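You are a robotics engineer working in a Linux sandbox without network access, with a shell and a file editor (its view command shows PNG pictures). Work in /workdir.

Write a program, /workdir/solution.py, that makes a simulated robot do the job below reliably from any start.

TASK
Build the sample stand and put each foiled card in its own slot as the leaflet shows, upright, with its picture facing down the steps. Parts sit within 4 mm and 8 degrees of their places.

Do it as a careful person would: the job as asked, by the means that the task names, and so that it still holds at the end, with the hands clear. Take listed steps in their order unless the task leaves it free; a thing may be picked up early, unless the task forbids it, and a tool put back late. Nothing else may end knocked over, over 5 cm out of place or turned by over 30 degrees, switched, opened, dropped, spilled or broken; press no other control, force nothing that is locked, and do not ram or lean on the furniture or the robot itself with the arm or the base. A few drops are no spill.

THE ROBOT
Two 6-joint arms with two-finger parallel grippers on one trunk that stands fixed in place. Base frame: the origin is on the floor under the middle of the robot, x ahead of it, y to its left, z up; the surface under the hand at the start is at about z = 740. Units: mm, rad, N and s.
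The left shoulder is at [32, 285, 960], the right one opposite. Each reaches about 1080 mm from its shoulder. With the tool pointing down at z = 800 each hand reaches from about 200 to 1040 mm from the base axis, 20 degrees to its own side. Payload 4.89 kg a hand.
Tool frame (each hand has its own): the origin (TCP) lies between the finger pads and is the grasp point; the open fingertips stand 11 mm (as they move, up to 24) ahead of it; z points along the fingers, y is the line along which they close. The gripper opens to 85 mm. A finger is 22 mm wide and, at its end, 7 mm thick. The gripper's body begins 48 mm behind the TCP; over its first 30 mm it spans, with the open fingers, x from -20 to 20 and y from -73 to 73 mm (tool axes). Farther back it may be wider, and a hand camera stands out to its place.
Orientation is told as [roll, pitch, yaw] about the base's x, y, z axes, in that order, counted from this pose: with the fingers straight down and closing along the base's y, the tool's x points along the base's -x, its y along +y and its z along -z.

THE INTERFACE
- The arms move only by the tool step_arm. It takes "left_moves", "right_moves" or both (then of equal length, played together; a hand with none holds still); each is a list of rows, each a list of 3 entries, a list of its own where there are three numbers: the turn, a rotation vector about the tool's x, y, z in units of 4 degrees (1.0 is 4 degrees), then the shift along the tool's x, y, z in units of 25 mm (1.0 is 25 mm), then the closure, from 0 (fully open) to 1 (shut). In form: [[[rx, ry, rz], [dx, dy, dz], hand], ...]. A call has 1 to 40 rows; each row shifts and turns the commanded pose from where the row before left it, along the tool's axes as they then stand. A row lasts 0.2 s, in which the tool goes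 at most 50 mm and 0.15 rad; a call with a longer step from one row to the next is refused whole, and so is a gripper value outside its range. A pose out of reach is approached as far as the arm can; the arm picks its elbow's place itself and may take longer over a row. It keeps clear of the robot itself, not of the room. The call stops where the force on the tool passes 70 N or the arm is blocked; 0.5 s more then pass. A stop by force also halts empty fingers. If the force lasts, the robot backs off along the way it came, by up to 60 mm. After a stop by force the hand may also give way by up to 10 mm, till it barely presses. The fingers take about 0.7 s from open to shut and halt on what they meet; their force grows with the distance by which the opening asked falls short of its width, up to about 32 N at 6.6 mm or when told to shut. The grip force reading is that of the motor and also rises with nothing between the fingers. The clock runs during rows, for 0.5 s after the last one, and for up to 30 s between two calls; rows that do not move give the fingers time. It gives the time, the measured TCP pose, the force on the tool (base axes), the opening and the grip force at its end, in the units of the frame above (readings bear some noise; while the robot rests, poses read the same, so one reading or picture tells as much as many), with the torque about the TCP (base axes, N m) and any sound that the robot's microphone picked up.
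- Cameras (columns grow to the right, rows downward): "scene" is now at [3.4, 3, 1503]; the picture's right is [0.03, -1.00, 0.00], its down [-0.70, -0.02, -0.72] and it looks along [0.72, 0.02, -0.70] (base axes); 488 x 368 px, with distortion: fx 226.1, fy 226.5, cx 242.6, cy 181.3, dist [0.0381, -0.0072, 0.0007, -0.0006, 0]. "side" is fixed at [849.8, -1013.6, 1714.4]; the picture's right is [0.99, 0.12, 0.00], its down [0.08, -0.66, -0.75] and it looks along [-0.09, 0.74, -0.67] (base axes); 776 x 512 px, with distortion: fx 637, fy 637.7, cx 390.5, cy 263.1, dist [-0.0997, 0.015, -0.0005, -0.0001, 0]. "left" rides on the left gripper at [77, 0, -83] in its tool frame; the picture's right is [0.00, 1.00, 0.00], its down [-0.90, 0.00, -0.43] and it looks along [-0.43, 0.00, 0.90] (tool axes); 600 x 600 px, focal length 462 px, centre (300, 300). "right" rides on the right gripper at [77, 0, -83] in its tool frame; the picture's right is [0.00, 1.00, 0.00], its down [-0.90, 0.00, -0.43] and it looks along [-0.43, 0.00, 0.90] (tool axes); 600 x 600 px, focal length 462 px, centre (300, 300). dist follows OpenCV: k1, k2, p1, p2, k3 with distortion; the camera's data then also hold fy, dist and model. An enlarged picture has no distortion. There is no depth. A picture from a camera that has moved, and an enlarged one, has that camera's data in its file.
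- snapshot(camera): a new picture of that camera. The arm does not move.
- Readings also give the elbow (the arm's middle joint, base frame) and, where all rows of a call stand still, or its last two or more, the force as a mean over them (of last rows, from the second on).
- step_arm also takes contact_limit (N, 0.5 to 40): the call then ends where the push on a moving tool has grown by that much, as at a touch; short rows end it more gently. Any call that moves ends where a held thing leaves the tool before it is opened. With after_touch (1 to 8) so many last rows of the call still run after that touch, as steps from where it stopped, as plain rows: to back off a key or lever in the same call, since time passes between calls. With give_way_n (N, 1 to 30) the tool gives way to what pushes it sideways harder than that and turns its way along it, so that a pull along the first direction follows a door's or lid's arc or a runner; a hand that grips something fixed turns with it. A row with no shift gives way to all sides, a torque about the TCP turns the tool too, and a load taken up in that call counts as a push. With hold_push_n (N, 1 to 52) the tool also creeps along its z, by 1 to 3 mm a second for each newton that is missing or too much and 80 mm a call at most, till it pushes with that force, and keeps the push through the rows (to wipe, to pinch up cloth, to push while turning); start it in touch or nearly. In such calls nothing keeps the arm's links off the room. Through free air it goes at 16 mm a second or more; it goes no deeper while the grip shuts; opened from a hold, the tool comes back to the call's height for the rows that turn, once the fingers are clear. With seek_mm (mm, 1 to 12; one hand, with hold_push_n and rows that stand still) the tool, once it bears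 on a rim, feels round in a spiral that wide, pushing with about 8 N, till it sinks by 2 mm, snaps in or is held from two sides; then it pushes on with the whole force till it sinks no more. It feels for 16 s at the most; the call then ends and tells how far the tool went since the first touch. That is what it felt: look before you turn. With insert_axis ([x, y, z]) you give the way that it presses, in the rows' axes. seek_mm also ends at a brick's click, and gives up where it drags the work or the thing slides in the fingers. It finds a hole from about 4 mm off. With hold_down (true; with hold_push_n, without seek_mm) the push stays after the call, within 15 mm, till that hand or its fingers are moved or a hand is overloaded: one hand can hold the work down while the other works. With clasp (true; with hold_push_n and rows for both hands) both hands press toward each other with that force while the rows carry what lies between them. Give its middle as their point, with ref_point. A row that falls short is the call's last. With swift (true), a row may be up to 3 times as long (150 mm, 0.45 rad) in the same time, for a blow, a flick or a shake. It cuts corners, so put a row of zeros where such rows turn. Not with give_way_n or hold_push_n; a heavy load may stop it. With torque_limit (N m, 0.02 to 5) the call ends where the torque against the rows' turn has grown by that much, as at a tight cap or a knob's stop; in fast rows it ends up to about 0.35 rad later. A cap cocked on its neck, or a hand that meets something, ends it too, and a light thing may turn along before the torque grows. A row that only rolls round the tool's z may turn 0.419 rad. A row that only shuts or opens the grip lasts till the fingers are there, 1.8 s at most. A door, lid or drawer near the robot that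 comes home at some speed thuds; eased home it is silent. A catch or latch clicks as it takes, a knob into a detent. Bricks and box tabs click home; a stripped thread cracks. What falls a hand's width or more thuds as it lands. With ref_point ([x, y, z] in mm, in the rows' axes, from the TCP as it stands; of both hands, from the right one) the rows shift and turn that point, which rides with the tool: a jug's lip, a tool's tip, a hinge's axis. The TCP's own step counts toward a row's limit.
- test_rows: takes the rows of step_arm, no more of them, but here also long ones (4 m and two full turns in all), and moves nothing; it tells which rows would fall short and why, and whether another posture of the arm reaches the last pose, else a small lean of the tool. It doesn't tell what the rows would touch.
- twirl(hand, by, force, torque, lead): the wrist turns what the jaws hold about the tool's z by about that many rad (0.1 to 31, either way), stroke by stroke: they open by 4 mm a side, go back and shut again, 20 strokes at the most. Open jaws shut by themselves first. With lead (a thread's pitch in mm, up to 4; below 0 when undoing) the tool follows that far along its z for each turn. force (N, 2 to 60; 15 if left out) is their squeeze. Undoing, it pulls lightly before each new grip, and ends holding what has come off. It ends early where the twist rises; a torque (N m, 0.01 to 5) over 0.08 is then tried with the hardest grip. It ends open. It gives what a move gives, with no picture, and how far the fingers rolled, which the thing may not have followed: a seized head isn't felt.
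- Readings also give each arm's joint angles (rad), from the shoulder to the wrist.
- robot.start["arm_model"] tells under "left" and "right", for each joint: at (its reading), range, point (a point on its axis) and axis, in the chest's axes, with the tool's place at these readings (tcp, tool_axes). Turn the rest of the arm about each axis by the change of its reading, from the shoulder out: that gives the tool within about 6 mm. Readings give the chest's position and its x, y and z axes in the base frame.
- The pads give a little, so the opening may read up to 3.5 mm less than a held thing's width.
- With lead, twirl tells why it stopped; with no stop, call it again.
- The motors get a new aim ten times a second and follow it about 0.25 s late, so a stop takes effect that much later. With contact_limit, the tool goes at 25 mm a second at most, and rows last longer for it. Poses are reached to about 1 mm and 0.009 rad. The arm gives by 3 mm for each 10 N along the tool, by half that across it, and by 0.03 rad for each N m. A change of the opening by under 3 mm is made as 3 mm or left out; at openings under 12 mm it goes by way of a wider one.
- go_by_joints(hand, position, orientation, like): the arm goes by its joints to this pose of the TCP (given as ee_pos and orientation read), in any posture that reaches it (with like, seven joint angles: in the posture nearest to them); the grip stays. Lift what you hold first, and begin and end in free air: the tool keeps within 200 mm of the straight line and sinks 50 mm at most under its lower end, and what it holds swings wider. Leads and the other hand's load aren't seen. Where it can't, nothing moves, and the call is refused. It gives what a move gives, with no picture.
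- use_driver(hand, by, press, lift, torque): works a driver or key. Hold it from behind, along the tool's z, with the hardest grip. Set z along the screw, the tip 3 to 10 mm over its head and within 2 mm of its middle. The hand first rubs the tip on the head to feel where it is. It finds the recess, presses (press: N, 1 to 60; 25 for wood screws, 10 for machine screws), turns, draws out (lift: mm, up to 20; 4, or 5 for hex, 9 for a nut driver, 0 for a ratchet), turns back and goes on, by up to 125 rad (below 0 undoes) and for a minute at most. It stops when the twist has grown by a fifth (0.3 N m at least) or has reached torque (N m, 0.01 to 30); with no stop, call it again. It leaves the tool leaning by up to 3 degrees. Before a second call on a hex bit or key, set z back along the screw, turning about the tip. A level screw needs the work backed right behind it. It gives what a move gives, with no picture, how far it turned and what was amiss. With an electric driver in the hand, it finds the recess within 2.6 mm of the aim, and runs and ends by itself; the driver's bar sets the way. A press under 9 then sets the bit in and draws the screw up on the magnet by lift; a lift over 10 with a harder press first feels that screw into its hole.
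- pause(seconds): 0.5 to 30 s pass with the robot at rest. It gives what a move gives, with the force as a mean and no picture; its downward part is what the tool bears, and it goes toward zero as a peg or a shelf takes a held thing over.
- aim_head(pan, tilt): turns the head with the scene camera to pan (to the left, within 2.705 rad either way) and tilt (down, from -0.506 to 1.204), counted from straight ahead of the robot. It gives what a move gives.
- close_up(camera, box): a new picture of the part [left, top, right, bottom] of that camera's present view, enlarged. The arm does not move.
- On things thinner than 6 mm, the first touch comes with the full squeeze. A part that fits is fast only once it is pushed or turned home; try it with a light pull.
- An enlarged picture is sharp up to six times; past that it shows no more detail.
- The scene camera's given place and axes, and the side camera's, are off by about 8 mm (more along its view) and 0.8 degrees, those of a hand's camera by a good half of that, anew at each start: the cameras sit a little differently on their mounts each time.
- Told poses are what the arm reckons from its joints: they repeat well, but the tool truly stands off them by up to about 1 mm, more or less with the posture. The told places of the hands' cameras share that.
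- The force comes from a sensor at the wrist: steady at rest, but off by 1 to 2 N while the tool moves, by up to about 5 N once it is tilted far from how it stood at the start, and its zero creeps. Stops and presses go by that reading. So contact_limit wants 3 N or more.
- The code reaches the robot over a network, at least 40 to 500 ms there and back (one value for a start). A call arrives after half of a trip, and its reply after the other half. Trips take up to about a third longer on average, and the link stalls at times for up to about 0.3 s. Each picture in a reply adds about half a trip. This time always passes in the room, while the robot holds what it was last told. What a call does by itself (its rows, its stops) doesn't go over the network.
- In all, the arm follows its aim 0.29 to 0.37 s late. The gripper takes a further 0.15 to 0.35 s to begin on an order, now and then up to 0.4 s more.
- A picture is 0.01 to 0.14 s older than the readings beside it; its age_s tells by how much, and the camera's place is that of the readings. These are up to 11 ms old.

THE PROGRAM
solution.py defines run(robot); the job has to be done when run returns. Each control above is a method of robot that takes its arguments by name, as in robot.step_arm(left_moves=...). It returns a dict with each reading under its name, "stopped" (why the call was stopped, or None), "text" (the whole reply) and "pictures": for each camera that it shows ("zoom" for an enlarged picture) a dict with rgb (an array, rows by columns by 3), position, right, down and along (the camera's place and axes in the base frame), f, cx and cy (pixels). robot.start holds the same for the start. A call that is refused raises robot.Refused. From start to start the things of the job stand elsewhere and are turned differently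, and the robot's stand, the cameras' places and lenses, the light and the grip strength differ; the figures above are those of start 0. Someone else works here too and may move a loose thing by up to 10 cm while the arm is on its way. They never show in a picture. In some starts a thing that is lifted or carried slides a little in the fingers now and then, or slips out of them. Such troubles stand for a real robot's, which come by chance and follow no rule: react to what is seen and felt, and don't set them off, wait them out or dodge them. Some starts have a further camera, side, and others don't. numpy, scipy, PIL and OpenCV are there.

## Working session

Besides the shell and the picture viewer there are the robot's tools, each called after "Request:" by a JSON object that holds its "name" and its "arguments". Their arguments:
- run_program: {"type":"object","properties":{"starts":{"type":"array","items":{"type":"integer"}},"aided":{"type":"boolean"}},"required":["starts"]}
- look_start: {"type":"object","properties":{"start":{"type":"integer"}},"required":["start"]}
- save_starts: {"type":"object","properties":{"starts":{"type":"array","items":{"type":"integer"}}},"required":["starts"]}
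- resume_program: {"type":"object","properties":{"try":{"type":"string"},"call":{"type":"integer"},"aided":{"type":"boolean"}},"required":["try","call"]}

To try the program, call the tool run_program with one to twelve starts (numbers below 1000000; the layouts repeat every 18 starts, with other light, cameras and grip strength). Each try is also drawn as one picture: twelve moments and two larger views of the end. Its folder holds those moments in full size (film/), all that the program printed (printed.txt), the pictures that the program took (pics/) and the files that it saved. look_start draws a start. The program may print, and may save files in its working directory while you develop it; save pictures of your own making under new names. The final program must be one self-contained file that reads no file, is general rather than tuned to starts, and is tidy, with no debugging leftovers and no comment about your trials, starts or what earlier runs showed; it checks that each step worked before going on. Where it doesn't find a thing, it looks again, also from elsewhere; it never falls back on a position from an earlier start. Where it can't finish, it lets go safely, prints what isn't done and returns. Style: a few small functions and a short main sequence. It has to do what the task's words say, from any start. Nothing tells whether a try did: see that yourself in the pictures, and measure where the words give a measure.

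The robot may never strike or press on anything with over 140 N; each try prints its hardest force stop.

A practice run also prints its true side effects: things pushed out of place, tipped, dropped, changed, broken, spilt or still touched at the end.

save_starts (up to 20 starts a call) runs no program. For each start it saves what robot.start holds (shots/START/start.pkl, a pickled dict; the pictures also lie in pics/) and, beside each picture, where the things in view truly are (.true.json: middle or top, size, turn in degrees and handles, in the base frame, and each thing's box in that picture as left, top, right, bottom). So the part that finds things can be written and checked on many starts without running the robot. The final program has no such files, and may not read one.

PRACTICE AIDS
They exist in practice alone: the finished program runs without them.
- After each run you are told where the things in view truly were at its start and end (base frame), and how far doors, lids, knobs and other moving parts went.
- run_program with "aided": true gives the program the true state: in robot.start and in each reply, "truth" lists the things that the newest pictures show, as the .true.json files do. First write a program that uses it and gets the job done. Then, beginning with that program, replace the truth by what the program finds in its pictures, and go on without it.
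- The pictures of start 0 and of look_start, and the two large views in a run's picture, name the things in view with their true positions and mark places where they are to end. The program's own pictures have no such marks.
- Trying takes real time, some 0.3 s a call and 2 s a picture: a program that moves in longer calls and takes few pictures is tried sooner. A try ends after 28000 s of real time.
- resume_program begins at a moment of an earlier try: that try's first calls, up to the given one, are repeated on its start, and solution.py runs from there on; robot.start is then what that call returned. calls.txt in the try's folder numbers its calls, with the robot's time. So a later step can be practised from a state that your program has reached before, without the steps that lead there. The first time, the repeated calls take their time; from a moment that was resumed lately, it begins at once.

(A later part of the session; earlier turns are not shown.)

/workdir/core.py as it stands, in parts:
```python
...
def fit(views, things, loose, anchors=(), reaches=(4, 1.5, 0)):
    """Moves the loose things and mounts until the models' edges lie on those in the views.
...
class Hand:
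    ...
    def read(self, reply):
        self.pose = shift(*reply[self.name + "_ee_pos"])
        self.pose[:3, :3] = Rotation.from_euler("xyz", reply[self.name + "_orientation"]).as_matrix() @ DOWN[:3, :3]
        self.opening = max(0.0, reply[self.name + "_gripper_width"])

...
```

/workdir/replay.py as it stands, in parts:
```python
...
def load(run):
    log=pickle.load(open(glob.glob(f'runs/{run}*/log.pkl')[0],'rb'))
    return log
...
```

```bash
cd /workdir && ls runs/ && for s in 2 8 14 5; do echo == $s; grep -c "PLAN" runs/008_start$s/printed.txt; grep -n "TROUBLE\|thud\|sound" runs/008_start$s/printed.txt; done; cat runs/008_start2/printed.txt | cut -c1-220 | sed -n 1,140p
```

```text
002_start0
003_start0
004_start0
004_start14
004_start8
006_start9
007_start9
008_start14
008_start2
008_start5
008_start8
== 2
14
== 8
16
== 14
17
82:TROUBLE the rail is not where it was
== 5
8
185:TROUBLE the right hand was stopped: stopped in row 6 (right hand): the held thing left the tool; the commanded pose is now the measured one
187:TROUBLE a card is missing
188:TROUBLE a card is missing
   #3 fit(1 views) board 0.68 d=6.13 7.81 -0.00 0.00 -0.00 0.35 | plinth 0.99 d=-7.26 -0.25 -0.00 -0.00 0.00 0.37
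   #9 fit(3 views) cam 0.00 d=-2.23 0.87 0.65 -0.37 0.35 0.13 | plinth 0.93 d=6.65 9.69 1.96 0.00 0.00 -0.22
   #9 fit(3 views) cam 0.00 d=0.66 -0.86 2.52 0.02 -0.12 0.09 | plinth 0.93 d=-0.07 -0.30 -2.58 0.01 0.00 -0.12
   #20 fit(3 views) cam 0.00 d=2.40 0.34 -7.50 0.01 -0.40 0.27 | plinth 0.74 d=0.14 -1.35 3.81 0.00 0.00 -0.23
   #20 fit(3 views) cam 0.00 d=0.44 0.87 1.00 0.37 -0.04 -0.15 | plinth 0.85 d=-0.43 0.30 -3.00 -0.01 0.00 0.14
   #24 fit(10 views) board 0.85 d=8.68 2.12 -1.09 0.00 0.05 0.04
   #24 fit(2 views) card 0.81 d=-0.28 1.13 1.10 0.40 0.19 -0.20 | 0.81 0.86 0.96 0.88 0.90 0.82 0.82 0.96 0.84 0.07
   #24 fit(1 views) cam 0.00 d=-4.45 -2.22 0.75 0.13 -0.21 0.42
   #24 fit(9 views) cheek 0.94 d=-1.75 1.51 0.29 0.12 0.06 -3.89
   #24 fit(9 views) cheek 0.96 d=-2.97 1.39 -0.04 0.13 0.02 0.11
   #24 fit(9 views) rail 0.94 d=-0.09 -0.79 1.06 0.14 0.04 -1.64
   #24 fit(9 views) rail 0.97 d=6.98 1.69 0.82 -0.20 -0.08 0.01
   #24 fit(9 views) rail 0.96 d=-7.16 -3.88 1.14 -0.03 0.03 -0.00
   #24 fit(1 views) cam 0.00 d=-0.92 1.06 -0.95 0.05 0.02 -0.06
SURVEY mount left [-1.55  0.03  3.17] [-0.35  0.24  0.22]
SURVEY mount right [ 2.83  1.21 -6.5 ] [ 0.39 -0.44  0.12]
SURVEY head [-5.37 -1.16 -0.21] [ 0.18 -0.19  0.36]
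SURVEY board None [853.18 -25.57 739.09] [ 0.    0.06 -0.04]
SURVEY plinth None [862.97 -45.88 752.18] [ 0.    0.01 -0.06]
SURVEY card ('black', 'wreath') [ 751.92 -247.79  752.29] [ 0.46  0.19 89.77]
SURVEY card ('blue', 'flower') [ 751.72 -333.41  752.29] [ 0.49 -0.07 90.05]
SURVEY card ('cream', 'flower') [ 802.01 -333.76  752.22] [ 0.38  0.1  89.7 ]
SURVEY card ('cream', 'star') [ 902.7  -333.88  751.2 ] [ 0.27 -0.03 89.6 ]
SURVEY card ('black', 'flower') [ 802.41 -247.65  752.18] [ 0.14  0.04 90.04]
SURVEY card ('blue', 'star') [ 903.03 -247.7   751.12] [ 0.13  0.05 90.08]
SURVEY card ('cream', 'wreath') [ 952.18 -247.97  751.  ] [-0.14 -0.   90.13]
SURVEY card ('blue', 'wreath') [ 852.67 -247.67  751.21] [ 0.13  0.04 90.06]
SURVEY card ('black', 'star') [ 852.81 -333.91  751.1 ] [-0.04  0.08 89.8 ]
SURVEY cheek None [770.15 305.38 751.38] [0.11 0.07 0.11]
SURVEY cheek None [937.03 305.39 751.05] [0.13 0.02 0.11]
SURVEY rail None [803.91 183.21 752.15] [ 0.14  0.04 -1.64]
SURVEY rail None [853.02 130.31 751.91] [  -0.2    -0.08 -179.99]
SURVEY rail None [852.84 240.12 752.23] [-0.03  0.03 -0.  ]
PLAN cheek None [770.15 305.38 751.38] left tool z [ 0.61  0.   -0.79] x [-0.79 -0.   -0.61] hold [-4.61  0.   49.13] spare 340 44
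   #27 fit(1 views) cheek 0.96 d=-0.44 -0.01 -0.14 -0.01 -0.04 -0.07
   #29 feel went [ -1.2  -0.1 -76.3] left 1.54 F [1.0, 2.1, 1.6] T [-0.19, 0.22, -0.15] 
   #30 grip 0 -> 12.1  28.1 N  F [1.2, 1.6, 1.7]
   #34 fit(2 views) cheek* 0.69 d=0.58 0.14 1.78 -0.19 -0.03 -0.09 | plinth 0.64 d=-0.87 1.24 -0.57 0.10 0.10 0.09 | cam 0.00 d=-0.02 0.01 0.03 -0.01 -0.03 0.00
   #36 feel went [ -1.4  -0.8 -15.2] left 0.70 F [0.8, 2.2, 2.0] T [-0.24, 0.31, -0.18] 
   #38 fit(3 views) cheek* 0.74 d=0.39 -0.01 0.18 -0.05 -0.38 -0.04 | plinth 0.59 d=-0.03 0.02 -0.00 -0.00 -0.01 0.03 | cam 0.00 d=-0.01 0.02 0.02 -0.01 -0.02 -0.00
   #39 feel went [ 0.1  0.1 -2.3] left 0.33 F [0.7, 2.4, 1.8] T [-0.25, 0.29, -0.19] miss 0.30 | 0.25 -0.21
   #40 feel went [-0.7 -0.1 -1.3] left 0.77 F [0.9, 2.7, 2.0] T [-0.27, 0.33, -0.21] miss -0.93 | 0.22 -0.38
   #41 feel went [ 1.4  0.1 -1.8] left 0.46 F [0.7, 2.6, 1.5] T [-0.26, 0.26, -0.2] miss 0.47 | -0.22 0.37
   #42 feel went [ 0.1  0.1 -4.2] left 0.81 F [1.6, 1.9, 3.6] T [-0.22, 0.32, -0.15] miss 0.52 | -0.12 0.47
   #43 STOP stopped in row 5 (left hand): touch
   #43 feel went [ 0.3 -0.1 -1.9] left 7.22 F [3.5, 1.1, 2.4] T [-0.26, 0.17, -0.2] miss 0.96 | -0.23 0.20
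   #47 fit(2 views) cheek* 0.66 d=-0.22 -0.08 0.17 0.05 1.87 0.02 | plinth 0.57 d=0.74 -0.11 -0.38 -0.01 -0.14 -0.03 | cam 0.00 d=-0.02 0.00 0.06 -0.01 -0.04 0.00
   #49 feel went [  0.1   0.1 -12.5] left 0.85 F [1.0, 2.3, 2.0] T [-0.22, 0.32, -0.19] miss 0.81 | -0.84 -0.15
   #51 fit(3 views) cheek* 0.77 d=0.41 -0.01 0.21 0.01 -0.44 -0.02 | plinth 0.61 d=0.17 -0.02 -0.17 0.01 -0.10 0.06 | cam 0.00 d=-0.00 0.03 0.00 -0.02 0.00 0.00
   #52 feel went [ 0.2  0.2 -3.6] left 0.66 F [1.0, 2.2, 1.7] T [-0.25, 0.33, -0.18] miss 0.26 | -0.46 0.10
   #53 feel went [ 0.  -0.1 -0.9] left 0.14 F [0.8, 2.7, 1.8] T [-0.28, 0.31, -0.21] miss 0.26 | -0.56 0.00
   #54 feel went [ 0.3  0.8 -3.3] left 0.91 F [0.8, 2.6, 1.7] T [-0.26, 0.29, -0.21] miss 0.62 | 1.13 0.62
   #55 STOP stopped in row 11 (left hand): touch
   #55 feel went [ 0.1 -0.7 -3.7] left 1.48 F [1.6, 1.8, 3.5] T [-0.32, 0.3, -0.17] miss 0.58 | 0.67 0.29
   #56 STOP stopped in row 5 (left hand): touch
   #56 feel went [ 0.1  0.  -0.2] left 8.30 F [1.9, 1.9, 2.6] T [-0.29, 0.27, -0.18] miss 0.73 | 0.79 0.22
   #60 fit(2 views) cheek* 0.75 d=-0.32 -0.00 -0.13 -0.01 0.95 0.07 | plinth 0.55 d=-0.14 0.11 0.02 0.03 -0.02 -0.06 | cam 0.00 d=-0.01 0.02 -0.01 -0.03 -0.02 0.00
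   #62 feel went [ -0.2   0.6 -14.1] left 0.53 F [1.0, 2.3, 2.1] T [-0.23, 0.37, -0.2] miss -0.73 | 0.17 0.96
   #64 fit(3 views) cheek* 0.83 d=0.47 0.00 0.11 0.01 -0.34 -0.02 | plinth 0.65 d=0.00 0.10 -0.00 -0.03 -0.06 0.04 | cam 0.00 d=-0.01 0.01 0.02 -0.04 -0.02 0.00
   #65 feel went [ 0.1 -0.1 -2. ] left 0.14 F [1.0, 2.6, 2.0] T [-0.26, 0.34, -0.21] miss -0.21 | 0.10 -0.61
   #66 feel went [ 0.2  0.  -2.2] left 0.28 F [1.1, 2.5, 2.0] T [-0.27, 0.34, -0.21] miss -0.01 | -0.49 0.12
   #67 feel went [ 0.1  0.  -2.2] left 0.22 F [0.6, 2.5, 2.1] T [-0.24, 0.31, -0.22] miss -0.00 | 0.51 -0.13
   #68 STOP stopped in row 11 (left hand): touch
   #68 feel went [ 0.3  0.  -3.8] left 1.24 F [0.9, 2.3, 1.7] T [-0.24, 0.31, -0.18] miss 0.30 | 0.45 -0.06
   #69 STOP stopped in row 5 (left hand): touch
   #69 feel went [ 0.4  0.1 -0.6] left 7.95 F [2.3, 2.0, 2.4] T [-0.24, 0.3, -0.15] miss 0.70 | 0.55 0.04
   #73 fit(2 views) cheek* 0.75 d=-0.33 -0.00 -0.14 0.09 1.75 0.08 | plinth 0.56 d=0.09 -0.46 -0.08 -0.01 0.04 -0.08 | cam 0.00 d=0.01 0.01 -0.02 -0.03 0.01 0.00
   #75 feel went [  0.4  -0.2 -14.3] left 0.37 F [1.1, 2.5, 2.2] T [-0.25, 0.37, -0.21] miss -0.17 | -0.93 -0.47
   #77 fit(3 views) cheek* 0.78 d=-0.08 -0.03 -0.12 0.02 0.18 -0.02 | plinth 0.56 d=-0.16 0.07 0.10 0.00 0.01 0.05 | cam 0.00 d=0.00 0.03 -0.01 -0.03 0.01 0.00
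   #78 feel went [ 0.   0.2 -2. ] left 0.20 F [1.3, 2.4, 2.0] T [-0.23, 0.38, -0.21] miss 0.12 | -0.01 0.44
   #79 feel went [ 0.2  0.3 -2.2] left 0.41 F [1.5, 2.2, 1.6] T [-0.21, 0.38, -0.18] miss 0.32 | -0.09 0.41
   #80 feel went [ 0.2  0.  -1.5] left 0.54 F [1.2, 2.5, 1.7] T [-0.24, 0.33, -0.22] miss 0.52 | -0.09 0.41
   #81 feel went [ 0.  -0.1 -5.2] left 0.22 F [0.8, 2.5, 2.0] T [-0.23, 0.33, -0.21] miss 0.52 | -0.19 0.31
   #82 feel went [ 0.   0.  -6.7] left 1.25 F [1.2, 2.4, 4.2] T [-0.24, 0.39, -0.22] miss 0.52 | -0.19 0.31
   #83 grip 21 -> 21.1  0.1 N  F [1.0, 2.0, 2.8]
   #85 fit(1 views) cheek 0.95 d=0.40 0.11 -0.42 0.02 -0.20 -0.06 | plinth 0.95 d=-0.33 0.24 -0.07 0.12 0.05 0.20
PLAN cheek None [937.03 305.39 751.05] left tool z [ 0.13  0.   -0.99] x [-0.99 -0.   -0.13] hold [ 6.87  0.   49.1 ] spare 59 61
   #87 fit(1 views) cheek 0.95 d=-0.80 0.20 -0.16 -0.00 -0.03 -0.01
   #89 feel went [ -1.1  -0.2 -75.9] left 1.16 F [-0.4, 0.7, 0.5] T [-0.09, -0.05, 0.0] 
   #90 grip 0 -> 12.1  28.5 N  F [-0.3, -0.3, 0.6]
   #94 fit(2 views) cheek* 0.87 d=0.10 0.13 -1.26 -0.15 1.12 0.01 | plinth 0.95 d=0.57 0.02 0.05 -0.10 0.10 -0.23 | cam 0.00 d=0.01 0.06 -0.00 -0.02 -0.03 0.00
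   #96 feel went [ -1.1   0.  -14.8] left 0.71 F [-0.3, -0.1, 0.2] T [0.02, -0.04, 0.02] 
   #98 fit(3 views) cheek* 0.88 d=-0.09 -0.01 -0.56 -0.11 0.59 0.03 | plinth 0.93 d=-0.18 -0.34 -0.07 -0.16 0.06 0.00 | cam 0.00 d=-0.02 0.01 -0.02 -0.02 -0.02 0.00
   #99 feel went [-0.1 -1.1 -0.9] left 0.17 F [-0.2, 0.6, 0.1] T [-0.06, -0.02, -0.01] miss -0.15 | -0.19 -0.05
   #100 feel went [ 0.   0.  -2.2] left 0.20 F [0.0, 0.5, 0.4] T [-0.05, 0.03, 0.02] miss -0.15 | -0.27 0.01
   #101 feel went [ 0.   0.  -2.3] left 0.30 F [0.1, 0.2, 0.2] T [0.0, 0.03, 0.02] miss -0.15 | -0.27 0.01
   #102 STOP stopped in row 11 (left hand): touch
   #102 feel went [-0.8  0.1 -3.5] left 1.70 F [1.1, 0.0, 1.0] T [-0.03, 0.03, 0.03] miss -1.05 | -0.24 -0.00
   #106 fit(2 views) cheek* 0.93 d=0.67 -0.05 -0.60 0.07 1.19 -0.05 | plinth 0.90 d=0.48 0.33 0.15 0.05 -0.03 -0.10 | cam 0.00 d=0.01 0.01 0.03 -0.00 -0.03 0.00
   #108 feel went [ -1.1   1.4 -14.7] left 0.92 F [0.0, 0.3, 0.2] T [-0.01, 0.02, 0.01] miss 0.14 | 1.44 0.52
   #110 fit(3 views) cheek* 0.88 d=0.03 -0.01 -0.11 -0.00 0.11 -0.01 | plinth 0.92 d=-0.29 -0.24 -0.06 -0.13 0.01 0.08 | cam 0.00 d=-0.03 0.01 -0.03 -0.01 -0.02 -0.00
   #111 feel went [ 0.3 -1.3 -2. ] left 0.42 F [0.3, 0.5, 0.4] T [-0.06, 0.07, 0.01] miss 0.24 | -0.64 -0.35
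   #112 feel went [-0.2 -0.2 -1.4] left 0.66 F [-0.3, 0.1, 0.3] T [0.0, -0.03, 0.01] miss -0.01 | -0.40 -0.18
   #113 feel went [ 0.1  1.2 -2.6] left 0.64 F [0.0, 0.0, -0.4] T [0.01, 0.0, 0.02] miss 0.09 | -0.18 0.11
   #114 feel went [-0.1  0.  -5. ] left 0.10 F [-0.5, 0.6, 0.0] T [-0.07, -0.04, 0.01] miss -0.01 | -0.18 0.11
   #115 STOP stopped in row 10 (left hand): touch
   #115 feel went [ 0.   0.1 -6.3] left 1.50 F [0.0, 0.3, 1.2] T [-0.04, 0.04, 0.02] miss -0.11 | -0.08 0.21
   #116 grip 21 -> 21.1  0.0 N  F [0.0, 0.5, 0.7]
   #118 fit(1 views) cheek 0.88 d=-0.58 -0.48 0.18 0.22 -0.09 -0.31 | plinth 0.87 d=-0.22 0.03 0.06 0.13 -0.03 0.02
PLAN rail None [803.91 183.21 752.15] left tool z [ 0.13 -0.   -0.99] x [-0.99  0.03 -0.13] hold [ 3.11 -0.   27.93] spare 174 43
   #120 fit(1 views) rail 0.95 d=-0.26 0.02 -0.18 -0.02 -0.04 -0.15
   #122 feel went [  0.2   0.  -20.1] left 0.30 F [-0.2, -0.2, 1.1] T [0.04, -0.01, 0.03] 
   #123 grip 0 -> 19.9  28.7 N  F [-0.2, -0.4, 0.9]
   #127 fit(2 views) rail* 0.91 d=0.20 -0.13 -0.02 -0.02 0.17 0.09 | cheek 0.96 d=0.61 1.06 -0.07 0.17 0.01 0.04 | cheek 0.94 d=0.61 -0.26 0.23 -0.30 0.07 0.01 | cam 0.00 d=-0.01 -0.00 -0.04 0.00 -0.05 0.00
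   #129 feel went [ -0.1  -0.4 -14.8] left 0.46 F [-0.2, -0.6, -0.5] T [0.06, -0.02, 0.03] 
   #131 fit(3 views) rail* 0.92 d=-0.06 -0.00 -0.10 -0.01 -0.02 0.01 | cheek 0.96 d=0.01 0.16 -0.01 0.18 -0.00 0.05 | cheek 0.94 d=-0.75 0.04 0.47 -0.09 0.03 -0.04 | cam 0.00 d=-0.02 -0.03 -0.03 0.00 -0.05 -0.00
   #132 feel went [-0.1  0.  -0.7] left 0.32 F [-0.8, -0.9, -0.2] T [0.13, -0.12, 0.02] miss -0.05 | 0.41 -0.56
   #133 feel went [ 0.2  0.1 -2.8] left 0.30 F [-0.5, -1.1, -0.8] T [0.15, -0.07, 0.03] miss -0.27 | -0.76 0.16
   #134 feel went [-1.3  0.  -2.2] left 0.36 F [-0.4, -0.6, -1.5] T [0.07, -0.06, 0.02] miss -0.21 | 0.00 0.98
   #135 feel went [ 0.  -0.2 -5. ] left 0.20 F [-0.4, -0.6, -1.0] T [0.09, -0.06, 0.04] miss -0.41 | 0.00 0.98
   #136 STOP stopped in row 11 (left hand): touch
   #136 feel went [ 0.2  0.1 -6.9] left 1.64 F [-0.1, -0.6, 0.5] T [0.09, -0.03, 0.0] miss -0.31 | -0.20 0.78
   #137 grip 29 -> 29.2  0.0 N  F [-0.4, -0.6, 0.0]
   #139 fit(1 views) rail 0.93 d=0.10 0.04 -0.19 0.02 -0.04 -0.03 | cheek 0.00 d=-0.00 0.00 0.00 -0.00 -0.00 -0.00 | cheek 1.00 d=-0.13 -0.18 0.03 0.07 -0.00 -0.08
PLAN rail None [852.84 240.12 752.23] left tool z [ 0.38 -0.   -0.92] x [-0.92 -0.   -0.38] hold [ 9.12 -0.   28.84] spare 205 33
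   #141 fit(1 views) rail 0.91 d=-0.66 0.17 -0.39 -0.02 -0.03 0.02
   #143 feel went [ -0.1  -0.1 -21.9] left 0.54 F [0.5, 1.6, 1.6] T [-0.19, 0.14, -0.06] 
   #144 grip 0 -> 19.9  29.1 N  F [0.5, 1.6, 1.6]
   #148 fit(2 views) rail* 0.94 d=-0.20 -0.12 -0.14 0.08 -0.21 0.04 | cheek 0.86 d=-0.65 0.19 -0.06 0.25 -0.20 -0.00 | cheek 0.97 d=-0.25 0.27 0.07 -0.09 0.03 0.01 | cam 0.00 d=-0.05 -0.00 0.01 -0.00 -0.05 -0.01
   #150 feel went [  0.2   0.  -13.4] left 0.29 F [-0.3, -2.0, -1.2] T [0.2, -0.03, 0.01] 
   #152 fit(3 views) rail* 0.93 d=-0.22 0.00 -0.08 0.03 -0.01 -0.02 | cheek 0.89 d=-0.00 0.07 -0.11 0.12 -0.03 0.06 | cheek 0.97 d=0.05 -0.12 -0.19 -0.02 -0.01 -0.01 | cam 0.00 d=-0.03 -0.00 0.06 -0.01 -0.05 0.01
   #153 feel went [ 0.1  1.  -1.8] left 1.02 F [-0.3, -1.7, -1.0] T [0.18, -0.06, 0.02] miss 0.93 | -0.12 -0.06
   #154 feel went [ 0.1 -1.3 -2.4] left 0.51 F [-0.9, -1.6, -0.6] T [0.2, -0.13, 0.06] miss -0.37 | -0.22 -0.16
   #155 feel went [-0.3  1.  -1.2] left 0.85 F [-0.3, -1.8, -0.6] T [0.2, -0.07, 0.02] miss 0.12 | 0.37 0.33
   #156 feel went [ 0.3 -0.2 -5.4] left 0.54 F [-1.2, -1.6, -1.1] T [0.17, -0.16, 0.08] miss -0.14 | 0.14 0.02
   #157 feel went [ 0.1 -0.1 -8.4] left 1.18 F [-0.9, -2.4, 1.7] T [0.35, -0.07, 0.05] miss -0.07 | -0.03 -0.07
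   #158 grip 29 -> 29.2  0.1 N  F [0.0, -1.6, -0.6]
   #160 fit(1 views) rail 0.95 d=-0.08 0.28 -0.13 0.02 -0.13 -0.03 | cheek 0.00 d=0.00 0.00 0.00 -0.00 -0.00 -0.00 | cheek 1.00 d=0.04 -0.13 -0.28 0.03 -0.00 -0.07
PLAN rail None [853.02 130.31 751.91] right tool z [ 0.61  0.   -0.79] x [-0.79  0.   -0.61] hold [-14.51   0.    27.99] spare 72 41
   #163 fit(1 views) rail 0.94 d=-0.04 1.03 -0.13 -0.01 0.26 -0.06
   #165 feel went [  0.5   1.8 -20.9] left 0.91 F [2.0, -1.0, 1.0] T [0.11, 0.38, 0.12] 
   #166 grip 0 -> 19.9  28.8 N  F [1.9, -1.6, 1.1]
   #170 fit(2 views) rail* 0.91 d=-0.72 -0.06 0.20 0.12 0.16 -0.08 | cheek 0.97 d=0.37 -1.64 -0.01 0.09 0.01 0.05 | cheek 0.98 d=-0.08 -1.69 0.02 0.08 0.01 -0.05 | cam 0.00 d=0.08 0.00 0.03 -0.01 0.04 0.06
   #172 feel went [  0.6   0.1 -14. ] left 0.46 F [-1.0, -0.5, -2.2] T [0.07, -0.07, -0.12] 
   #174 fit(3 views) rail* 0.90 d=-0.04 -0.01 0.02 0.09 0.01 -0.01 | cheek 0.85 d=0.10 -0.33 0.10 0.01 -0.01 0.02 | cheek 0.98 d=0.12 -0.39 0.01 -0.03 0.03 0.03 | cam 0.00 d=0.06 -0.01 0.02 -0.00 0.06 0.05
   #175 feel went [-0.1  0.  -2.2] left 0.22 F [-0.9, -0.6, -2.9] T [0.17, -0.08, -0.13] miss 0.30 | 0.40 0.04
   #176 feel went [ 0.4 -1.3 -1.2] left 0.94 F [-1.3, -0.4, -3.3] T [0.19, -0.12, -0.17] miss -0.52 | -0.22 -0.66
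   #177 feel went [ 0.2  1.3 -3.3] left 0.47 F [-1.8, 0.0, -2.5] T [0.07, -0.17, -0.21] miss 0.49 | 0.23 -0.66
   #178 feel went [-0.3  0.2 -5.3] left 0.47 F [-2.2, -0.2, -3.0] T [0.12, -0.24, -0.24] miss 0.69 | 0.50 -0.27
   #179 STOP stopped in row 11 (right hand): touch
```

View /workdir/runs/008_start2/film.png

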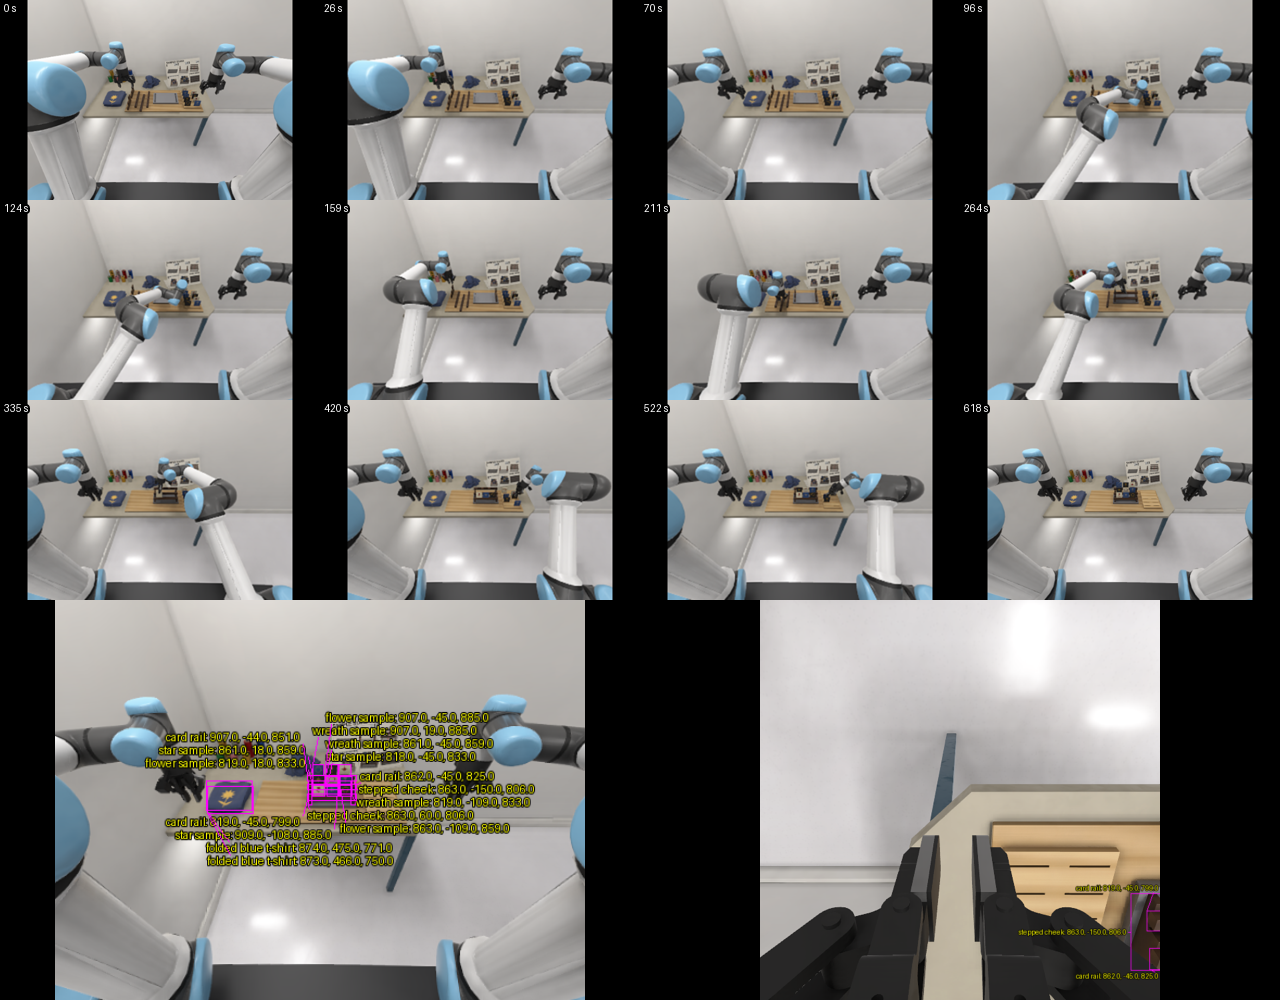

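```bash
cd /workdir && cat > brief.py <<'E'
import sys,re
for run in sys.argv[1:]:
    L=open(run+'/printed.txt').read().splitlines()
    print('==',run)
    cur=None
    for l in L:
        if l.startswith('PLAN'):
            if cur: print(cur[0],'| attempts',cur[1],'| minshare',cur[2])
            cur=[re.sub(r'\s+',' ',l)[5:170],0,'']
        elif cur and 'fit(2 views)' in l and '*' in l: cur[1]+=1
        elif 'TROUBLE' in l or 'Traceback' in l or 'sound' in l.lower() or 'thud' in l or 'left the tool' in l: print('   !!',l[:200])
        if cur and ' fit(' in l:
            m=re.search(r'views\) \S+ (\d\.\d\d)',l); cur[2]+=' '+m.group(1)[1:] if len(cur[2])<50 else ''
    if cur: print(cur[0],'| attempts',cur[1],'| minshare',cur[2])
E
python3 brief.py runs/008_start8 runs/008_start14 runs/008_start5 | sed -e 's/tool z//' -e 's/ x \[[^]]*\]//' | cut -c1-200; sed -n 74,112p runs/008_start14/printed.txt | cut -c1-200
```

```text
== runs/008_start8
cheek None [720.29 304.81 752.31] left  [ 0.38 0.01 -0.92] hold [ 0.82 0. 50. ] spare 339 44 | attempts 1 | minshare  .88 .73 .81 .91
cheek None [886.66 304.88 752.38] left  [-0. 0.01 -1. ] hold [10. 0. 48.] spare 72 73 | attempts 1 | minshare  .95 .90 .79 .84
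rail None [666.6 -76.39 752.54] left  [-0. -0. -1.] hold [-0. 0. 26.83] spare 137 67 | attempts 1 | minshare  .86 .90 .89 .91
rail None [810.96 200.63 752.89] left  [ 0.12 -0.04 -0.99] hold [ 3.11 -0. 27.93] spare 174 43 | attempts 1 | minshare  .87 .94 .91 .92
none | attempts 0 | minshare 
rail None [974.67 140.02 747.87] left  [ 0.09 -0.67 -0.74] hold [-16.85 0. 26.92] spare 26 315 | attempts 0 | minshare  .86 .23
rail None [784.86 194.74 759.65] right  [ 0.39 0. -0.92] hold [-9.12 0. 28.84] spare 45 66 | attempts 2 | minshare  .46 .67 .65 .89 .89 .97
card ('cream', 'flower') [ 752.02 -332.75 752.43] right  [-0.01 0. -1. ] hold [-0. 0. 73.82] spare 212 69 | attempts 1 | minshare  .79 .86 .93 .95
card ('blue', 'star') [ 853.53 -247.17 751.65] right  [ 0. -0. -1.] hold [-0. 0. 73.82] spare 101 100 | attempts 1 | minshare  .67 .84 .84 .78
card ('black', 'wreath') [ 702.3 -247.09 752.35] right  [-0. -0. -1.] hold [-0. 0. 73.82] spare 245 129 | attempts 1 | minshare  .91 .83 .86 .92
card ('black', 'star') [ 802.34 -333.29 751.83] right  [-0.01 0.13 -0.99] hold [-3.11 0. 74.92] spare 166 43 | attempts 1 | minshare  .73 .81 .90 .85
card ('cream', 'wreath') [ 902.94 -247.4 751.71] right  [ 0. -0. -1.] hold [-0. 0. 73.82] spare 53 55 | attempts 1 | minshare  .97 .74 .74 .57
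card ('blue', 'flower') [ 702.86 -332.92 752.34] right  [ 0. 0. -1.] hold [-0. 0. 73.82] spare 263 81 | attempts 1 | minshare  .83 .83 .76 .70
card ('blue', 'wreath') [ 803.38 -247.02 751.7 ] right  [ 0. 0.38 -0.92] hold [-9.11 0. 75.83] spare 169 32 | attempts 1 | minshare  .84 .82 .79 .55
card ('black', 'flower') [ 752.88 -246.89 752.28] right  [ 0. 0.26 -0.97] hold [-6.16 0. 75.59] spare 213 40 | attempts 1 | minshare  .81 .82 .79 .78
card ('cream', 'star') [ 852.38 -333.26 751.92] right  [-0.01 0. -1. ] hold [-0. 0. 73.82] spare 112 35 | attempts 1 | minshare  .64 .65 .81 .68
== runs/008_start14
cheek None [770.28 306.56 752.36] left  [ 0.61 0. -0.79] hold [-4.61 0. 49.13] spare 340 45 | attempts 1 | minshare  .96 .71 .74 .94
cheek None [937.79 306.62 751.81] left  [ 0.13 0. -0.99] hold [ 6.87 0. 49.1 ] spare 58 61 | attempts 1 | minshare  .97 .86 .88 .80
rail None [747.85 81.68 753.19] right  [ 0. 0. -1.] hold [-0. 0. 26.83] spare 70 67 | attempts 1 | minshare  .92 .92 .92 .95
   !! TROUBLE the rail is not where it was
rail None [853.41 241.4 752.46] left  [ 0.38 0. -0.92] hold [ 9.12 -0. 28.84] spare 206 34 | attempts 0 | minshare  .04 .84 .74 .75 .73
rail None [882.04 192.53 751.52] left  [ 0.38 -0.01 -0.92] hold [ 9.12 -0. 28.84] spare 165 34 | attempts 1 | minshare  .90 .88 .88 .90
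none | attempts 0 | minshare 
rail None [1007.77 -91.17 750.84] right  [ 0.29 0.21 -0.93] hold [-63.11 0. 27.93] spare 8 5 | attempts 0 | minshare  .93 .65
rail None [833.52 194.76 754.23] right  [ 0.61 -0.01 -0.79] hold [-14.51 0. 27.99] spare 43 40 | attempts 1 | minshare  .91 .91 .92 .96
card ('cream', 'flower') [ 802.56 -333.29 752.26] right  [-0. 0.13 -0.99] hold [-3.11 0. 74.92] spare 166 45 | attempts 1 | minshare  .94 .83 .90 .83
card ('blue', 'star') [ 902.79 -247.12 751.86] right  [-0.01 0. -1. ] hold [-0. 0. 73.82] spare 51 57 | attempts 1 | minshare  .80 .87 .85 .58
card ('black', 'wreath') [ 752.13 -247.47 752.37] right  [-0.01 -0. -1. ] hold [-0. 0. 73.82] spare 196 82 | attempts 1 | minshare  .79 .85 .91 .81
card ('black', 'star') [ 852.94 -333.34 751.61] right  [-0. 0.5 -0.87] hold [-11.91 0. 75.63] spare 121 46 | attempts 1 | minshare  .54 .89 .83 .81
card ('cream', 'wreath') [ 952.06 -247.24 751.62] right  [ 0. 0.5 -0.87] hold [-11.91 0. 75.63] spare 25 67 | attempts 1 | minshare  .92 .77 .79 .64
card ('blue', 'flower') [ 752.31 -333.2 752.28] right  [-0.01 0. -1. ] hold [-0. 0. 73.82] spare 212 36 | attempts 1 | minshare  .73 .88 .81 .61
card ('blue', 'wreath') [ 852.56 -247.27 751.84] right  [-0.01 0.71 -0.71] hold [-16.84 0. 73.91] spare 124 27 | attempts 1 | minshare  .59 .89 .95 .86
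card ('black', 'flower') [ 802.43 -247.26 752.45] right  [-0. 0.71 -0.71] hold [-16.84 0. 73.91] spare 176 42 | attempts 1 | minshare  .75 .92 .95 .68
card ('cream', 'star') [ 903.3 -333.22 751.66] right  [-0. 0.5 -0.86] hold [-11.91 0. 75.63] spare 70 34 | attempts 1 | minshare  .91 .64 .78 .95
== runs/008_start5
cheek None [719.48 305.21 752.1 ] left  [ 0.38 0. -0.92] hold [ 0.82 0. 50. ] spare 340 44 | attempts 5 | minshare  .98 .90 .88 .87 .84 .87 .88 .87 .85 .83 .86 .93
cheek None [886.47 305.35 751.5 ] left  [-0. 0. -1.] hold [10. 0. 48.] spare 73 73 | attempts 2 | minshare  .88 .89 .86 .90 .88 .82
rail None [802.47 185.07 752.64] left  [-0. 0. -1.] hold [-0. 0. 26.83] spare 141 67 | attempts 1 | minshare  .85 .87 .88 .88
rail None [802.54 130.25 752.7 ] right  [ 0.26 0. -0.97] hold [-6.17 0. 28.61] spare 52 99 | attempts 1 | minshare  .94 .95 .95 .99
rail None [923.14 262.13 752.35] left  [ 0.38 -0.04 -0.92] hold [ 9.12 -0. 28.84] spare 142 34 | attempts 1 | minshare  .87 .88 .90 .91
card ('cream', 'flower') [ 752.9 -333.66 752. ] right  [ 0. -0. -1.] hold [-0. 0. 73.82] spare 214 70 | attempts 1 | minshare  .85 .80 .87 .74
card ('blue', 'star') [ 853.1 -247.23 751.69] right  [-0. -0. -1.] hold [-0. 0. 73.82] spare 100 101 | attempts 1 | minshare  .88 .92 .91 .94
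   !!    #245 STOP stopped in row 6 (right hand): the held thing left the tool
   !! TROUBLE the right hand was stopped: stopped in row 6 (right hand): the held thing left the tool; the commanded pose is now the measured one
   !! TROUBLE a card is missing
   !! TROUBLE a card is missing
card ('black', 'wreath') [ 702.35 -247.53 751.87] right  [-0.01 -0. -1. ] hold [-0. 0. 73.82] spare 244 128 | attempts 0 | minshare  .93
   #84 feel went [ 0.  -1.1 -3.5] left 0.51 F [-0.1, -0.2, -0.3] T [0.02, -0.01, 0.03] miss -0.39 | -0.36 0.35
   #85 feel went [-0.2  0.2 -5.6] left 0.66 F [-0.1, 0.0, -0.3] T [0.0, 0.02, 0.03] miss -0.18 | -0.17 0.55
   #86 STOP stopped in row 10 (right hand): touch
   #86 feel went [ 0.3  0.1 -6.2] left 1.55 F [0.1, 0.1, 0.9] T [-0.13, 0.04, 0.0] miss -0.23 | -0.47 0.24
   #87 grip 29 -> 28.8  0.0 N  F [0.0, -0.1, 0.0]
   #89 fit(1 views) rail 0.95 d=-0.10 0.17 -0.10 -0.03 0.03 -0.01 | cheek 0.97 d=-0.00 0.59 -0.01 -0.06 -0.06 0.04 | cheek 0.94 d=0.14 0.27 -0.01 -0.05 0.01 0.12
PLAN rail None [853.41 241.4  752.46] left tool z [ 0.38  0.   -0.92] x [-0.92 -0.   -0.38] hold [ 9.12 -0.   28.84] spare 206 34
   #92 fit(1 views) rail 0.04 d=5.00 -1.27 0.04 -0.00 -0.01 -0.46
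TROUBLE the rail is not where it was
   #93 grip 39 -> 39.1  0.0 N  F [-0.4, -0.1, 0.4]
   #107 fit(6 views) rail 0.84 d=0.16 -3.86 -1.02 0.01 0.28 5.37
   #107 fit(6 views) rail 0.74 d=2.04 0.53 -0.34 0.01 -0.02 -1.57
   #107 fit(6 views) rail 0.75 d=1.86 0.72 -5.33 -12.69 -0.36 -1.46
   #107 fit(6 views) rail 0.73 d=2.03 2.44 -5.89 19.35 0.32 -1.50
PLAN rail None [882.04 192.53 751.52] left tool z [ 0.38 -0.01 -0.92] x [-0.92  0.03 -0.38] hold [ 9.12 -0.   28.84] spare 165 34
   #109 fit(1 views) rail 0.90 d=0.13 -0.64 0.34 -0.00 -0.27 0.20
   #111 feel went [ -1.    0.2 -21.5] left 0.81 F [-0.5, -0.1, 0.0] T [0.01, -0.07, 0.01] 
   #112 grip 0 -> 20.1  32.2 N  F [-0.7, -0.3, -0.4]
   #116 fit(2 views) rail* 0.88 d=0.38 0.06 1.00 -0.02 -0.12 -0.20 | cheek 0.86 d=0.36 0.51 -0.39 -0.05 0.08 -0.07 | cheek 0.94 d=-0.28 0.55 0.14 -0.05 -0.04 0.06 | cam 0.00 d=-0.02 -0.02 0.02 -0.01 -
   #118 feel went [  0.1  -0.2 -14.8] left 0.74 F [-0.4, -0.1, -0.3] T [0.03, -0.05, -0.01] 
   #120 fit(3 views) rail* 0.88 d=-0.02 -0.00 0.04 -0.08 0.01 0.00 | cheek 0.92 d=-0.07 0.15 -0.04 0.07 0.09 -0.10 | cheek 0.92 d=0.04 0.27 0.05 -0.03 -0.08 0.00 | cam 0.00 d=-0.03 -0.00 0.02 -0.02 -0
   #121 feel went [ 0.5  0.  -0.5] left 0.71 F [0.0, 0.4, -0.4] T [-0.05, -0.01, -0.04] miss -0.19 | -0.68 -0.57
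   #122 feel went [-1.6 -0.2 -2.5] left 0.81 F [-0.4, 0.1, -0.8] T [-0.01, -0.06, -0.02] miss -0.38 | 0.75 0.75
   #123 feel went [ 1.3 -0.1 -2.2] left 0.37 F [-0.6, 0.1, -0.8] T [-0.04, -0.08, 0.0] miss -0.24 | -0.26 -0.36
   #124 feel went [-0.3  0.8 -4.8] left 0.88 F [-0.2, 0.2, -0.5] T [-0.03, -0.02, -0.02] miss 0.56 | 0.03 -0.06
   #125 STOP stopped in row 12 (left hand): touch
   #125 feel went [ 0.3  0.  -7.7] left 1.69 F [0.0, 0.0, 0.1] T [-0.07, -0.05, 0.0] miss 0.42 | -0.27 -0.36
   #126 grip 29 -> 29.1  0.1 N  F [-0.2, 0.1, -0.1]
   #128 fit(1 views) rail 0.90 d=0.38 0.29 -0.06 -0.01 0.20 0.11 | cheek 0.00 d=-0.00 -0.00 0.00 0.00 0.00 -0.00 | cheek 1.00 d=0.37 0.13 -0.00 0.08 -0.09 -0.08
PLAN none
PLAN rail None [1007.77  -91.17  750.84] right tool z [ 0.29  0.21 -0.93] x [ 0.31 -0.94 -0.12] hold [-63.11   0.    27.93] spare 8 5
   #131 fit(1 views) rail 0.93 d=0.35 1.28 0.99 0.18 -0.44 0.30
   #133 feel went [  0.1   0.7 -20.1] left 0.61 F [1.4, -0.3, -0.1] T [0.01, 0.21, 0.07] 
   #134 grip 0 -> 21.7  31.6 N  F [0.6, -0.5, 2.3]
   #137 fit(1 views) rail* 0.65 d=0.25 -0.50 -5.22 0.09 -1.25 0.69
   #138 STOP stopped in row 14 (right hand): touch
   #138 feel went [  0.8  -0.4 -11. ] left 4.86 F [0.5, 0.2, -0.2] T [-0.01, 0.02, 0.03] 
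   #139 grip 29 -> 29.1  0.0 N  F [0.4, -0.2, -0.5]
PLAN rail None [833.52 194.76 754.23] right tool z [ 0.61 -0.01 -0.79] x [-0.79  0.   -0.61] hold [-14.51   0.    27.99] spare 43 40
```

```bash
cd /workdir && python3 - <<'E'
import pickle
log=pickle.load(open('runs/008_start5/log.pkl','rb'))
for i in (243,244,245,246,247):
    n,k,r=log[i]
    print(i,n,{a:(len(b) if isinstance(b,list) else b) for a,b in k.items()})
    print(r['text'][:900] if i==245 else (r['t'],r['right_ee_pos'],r['right_gripper_width'],r['right_gripper_force']))
E
```

```text
243 step_arm {'right_moves': 11, 'contact_limit': 3.5}
(462.8, [702.6, -246.9, 826.9], 13.9, 0.0)
244 step_arm {'right_moves': 2}
(464.5, [702.6, -246.8, 826.1], 2.5, 25.4)
245 step_arm {'right_moves': 6}
t: 466.3
left_ee_pos: [559.9, 429.4, 1031.9]
left_orientation: [0.005, 0.0, 0.0]
left_contact_force: [-0.3, -0.5, 0.0]
left_torque: [0.04, -0.02, 0.0]
left_gripper_width: 29.1
left_gripper_force: 0.2
left_joint angles: [-0.288, 0.014, 0.0, 1.845, 1.859, 1.576, -0.288]
left_elbow: [67.9, 415.0, 1384.8]
right_ee_pos: [702.6, -247.1, 861.0]
right_orientation: [0.002, 0.007, 1.569]
right_contact_force: [-0.8, 1.6, 0.1]
right_torque: [-0.22, -0.11, -0.03]
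right_gripper_width: 0.0
right_gripper_force: 26.0
right_joint angles: [0.063, 0.56, 0.0, 1.595, 2.154, 1.578, -1.506]
right_elbow: [285.2, -399.0, 1319.9]
right joints allow a turn about the tool's z of: [4.538, -1.396]
chest position: [0.0, -0.0, 960.1]
chest axes: [[1.0, 0.0, 0.0], [0.0, 1.0, 0.0], [0.0, 0.0, 1.0]]
head pan, tilt: [-0.003, 0.757]
stopped in row 6 (right hand): the held thing left the tool; the commanded pose is now the me
246 step_arm {'right_moves': 2}
(468.3, [702.6, -247.1, 861.1], 9.9, 0.0)
247 step_arm {'right_moves': 7}
(470.5, [702.6, -247.0, 931.3], 9.9, 0.0)
```

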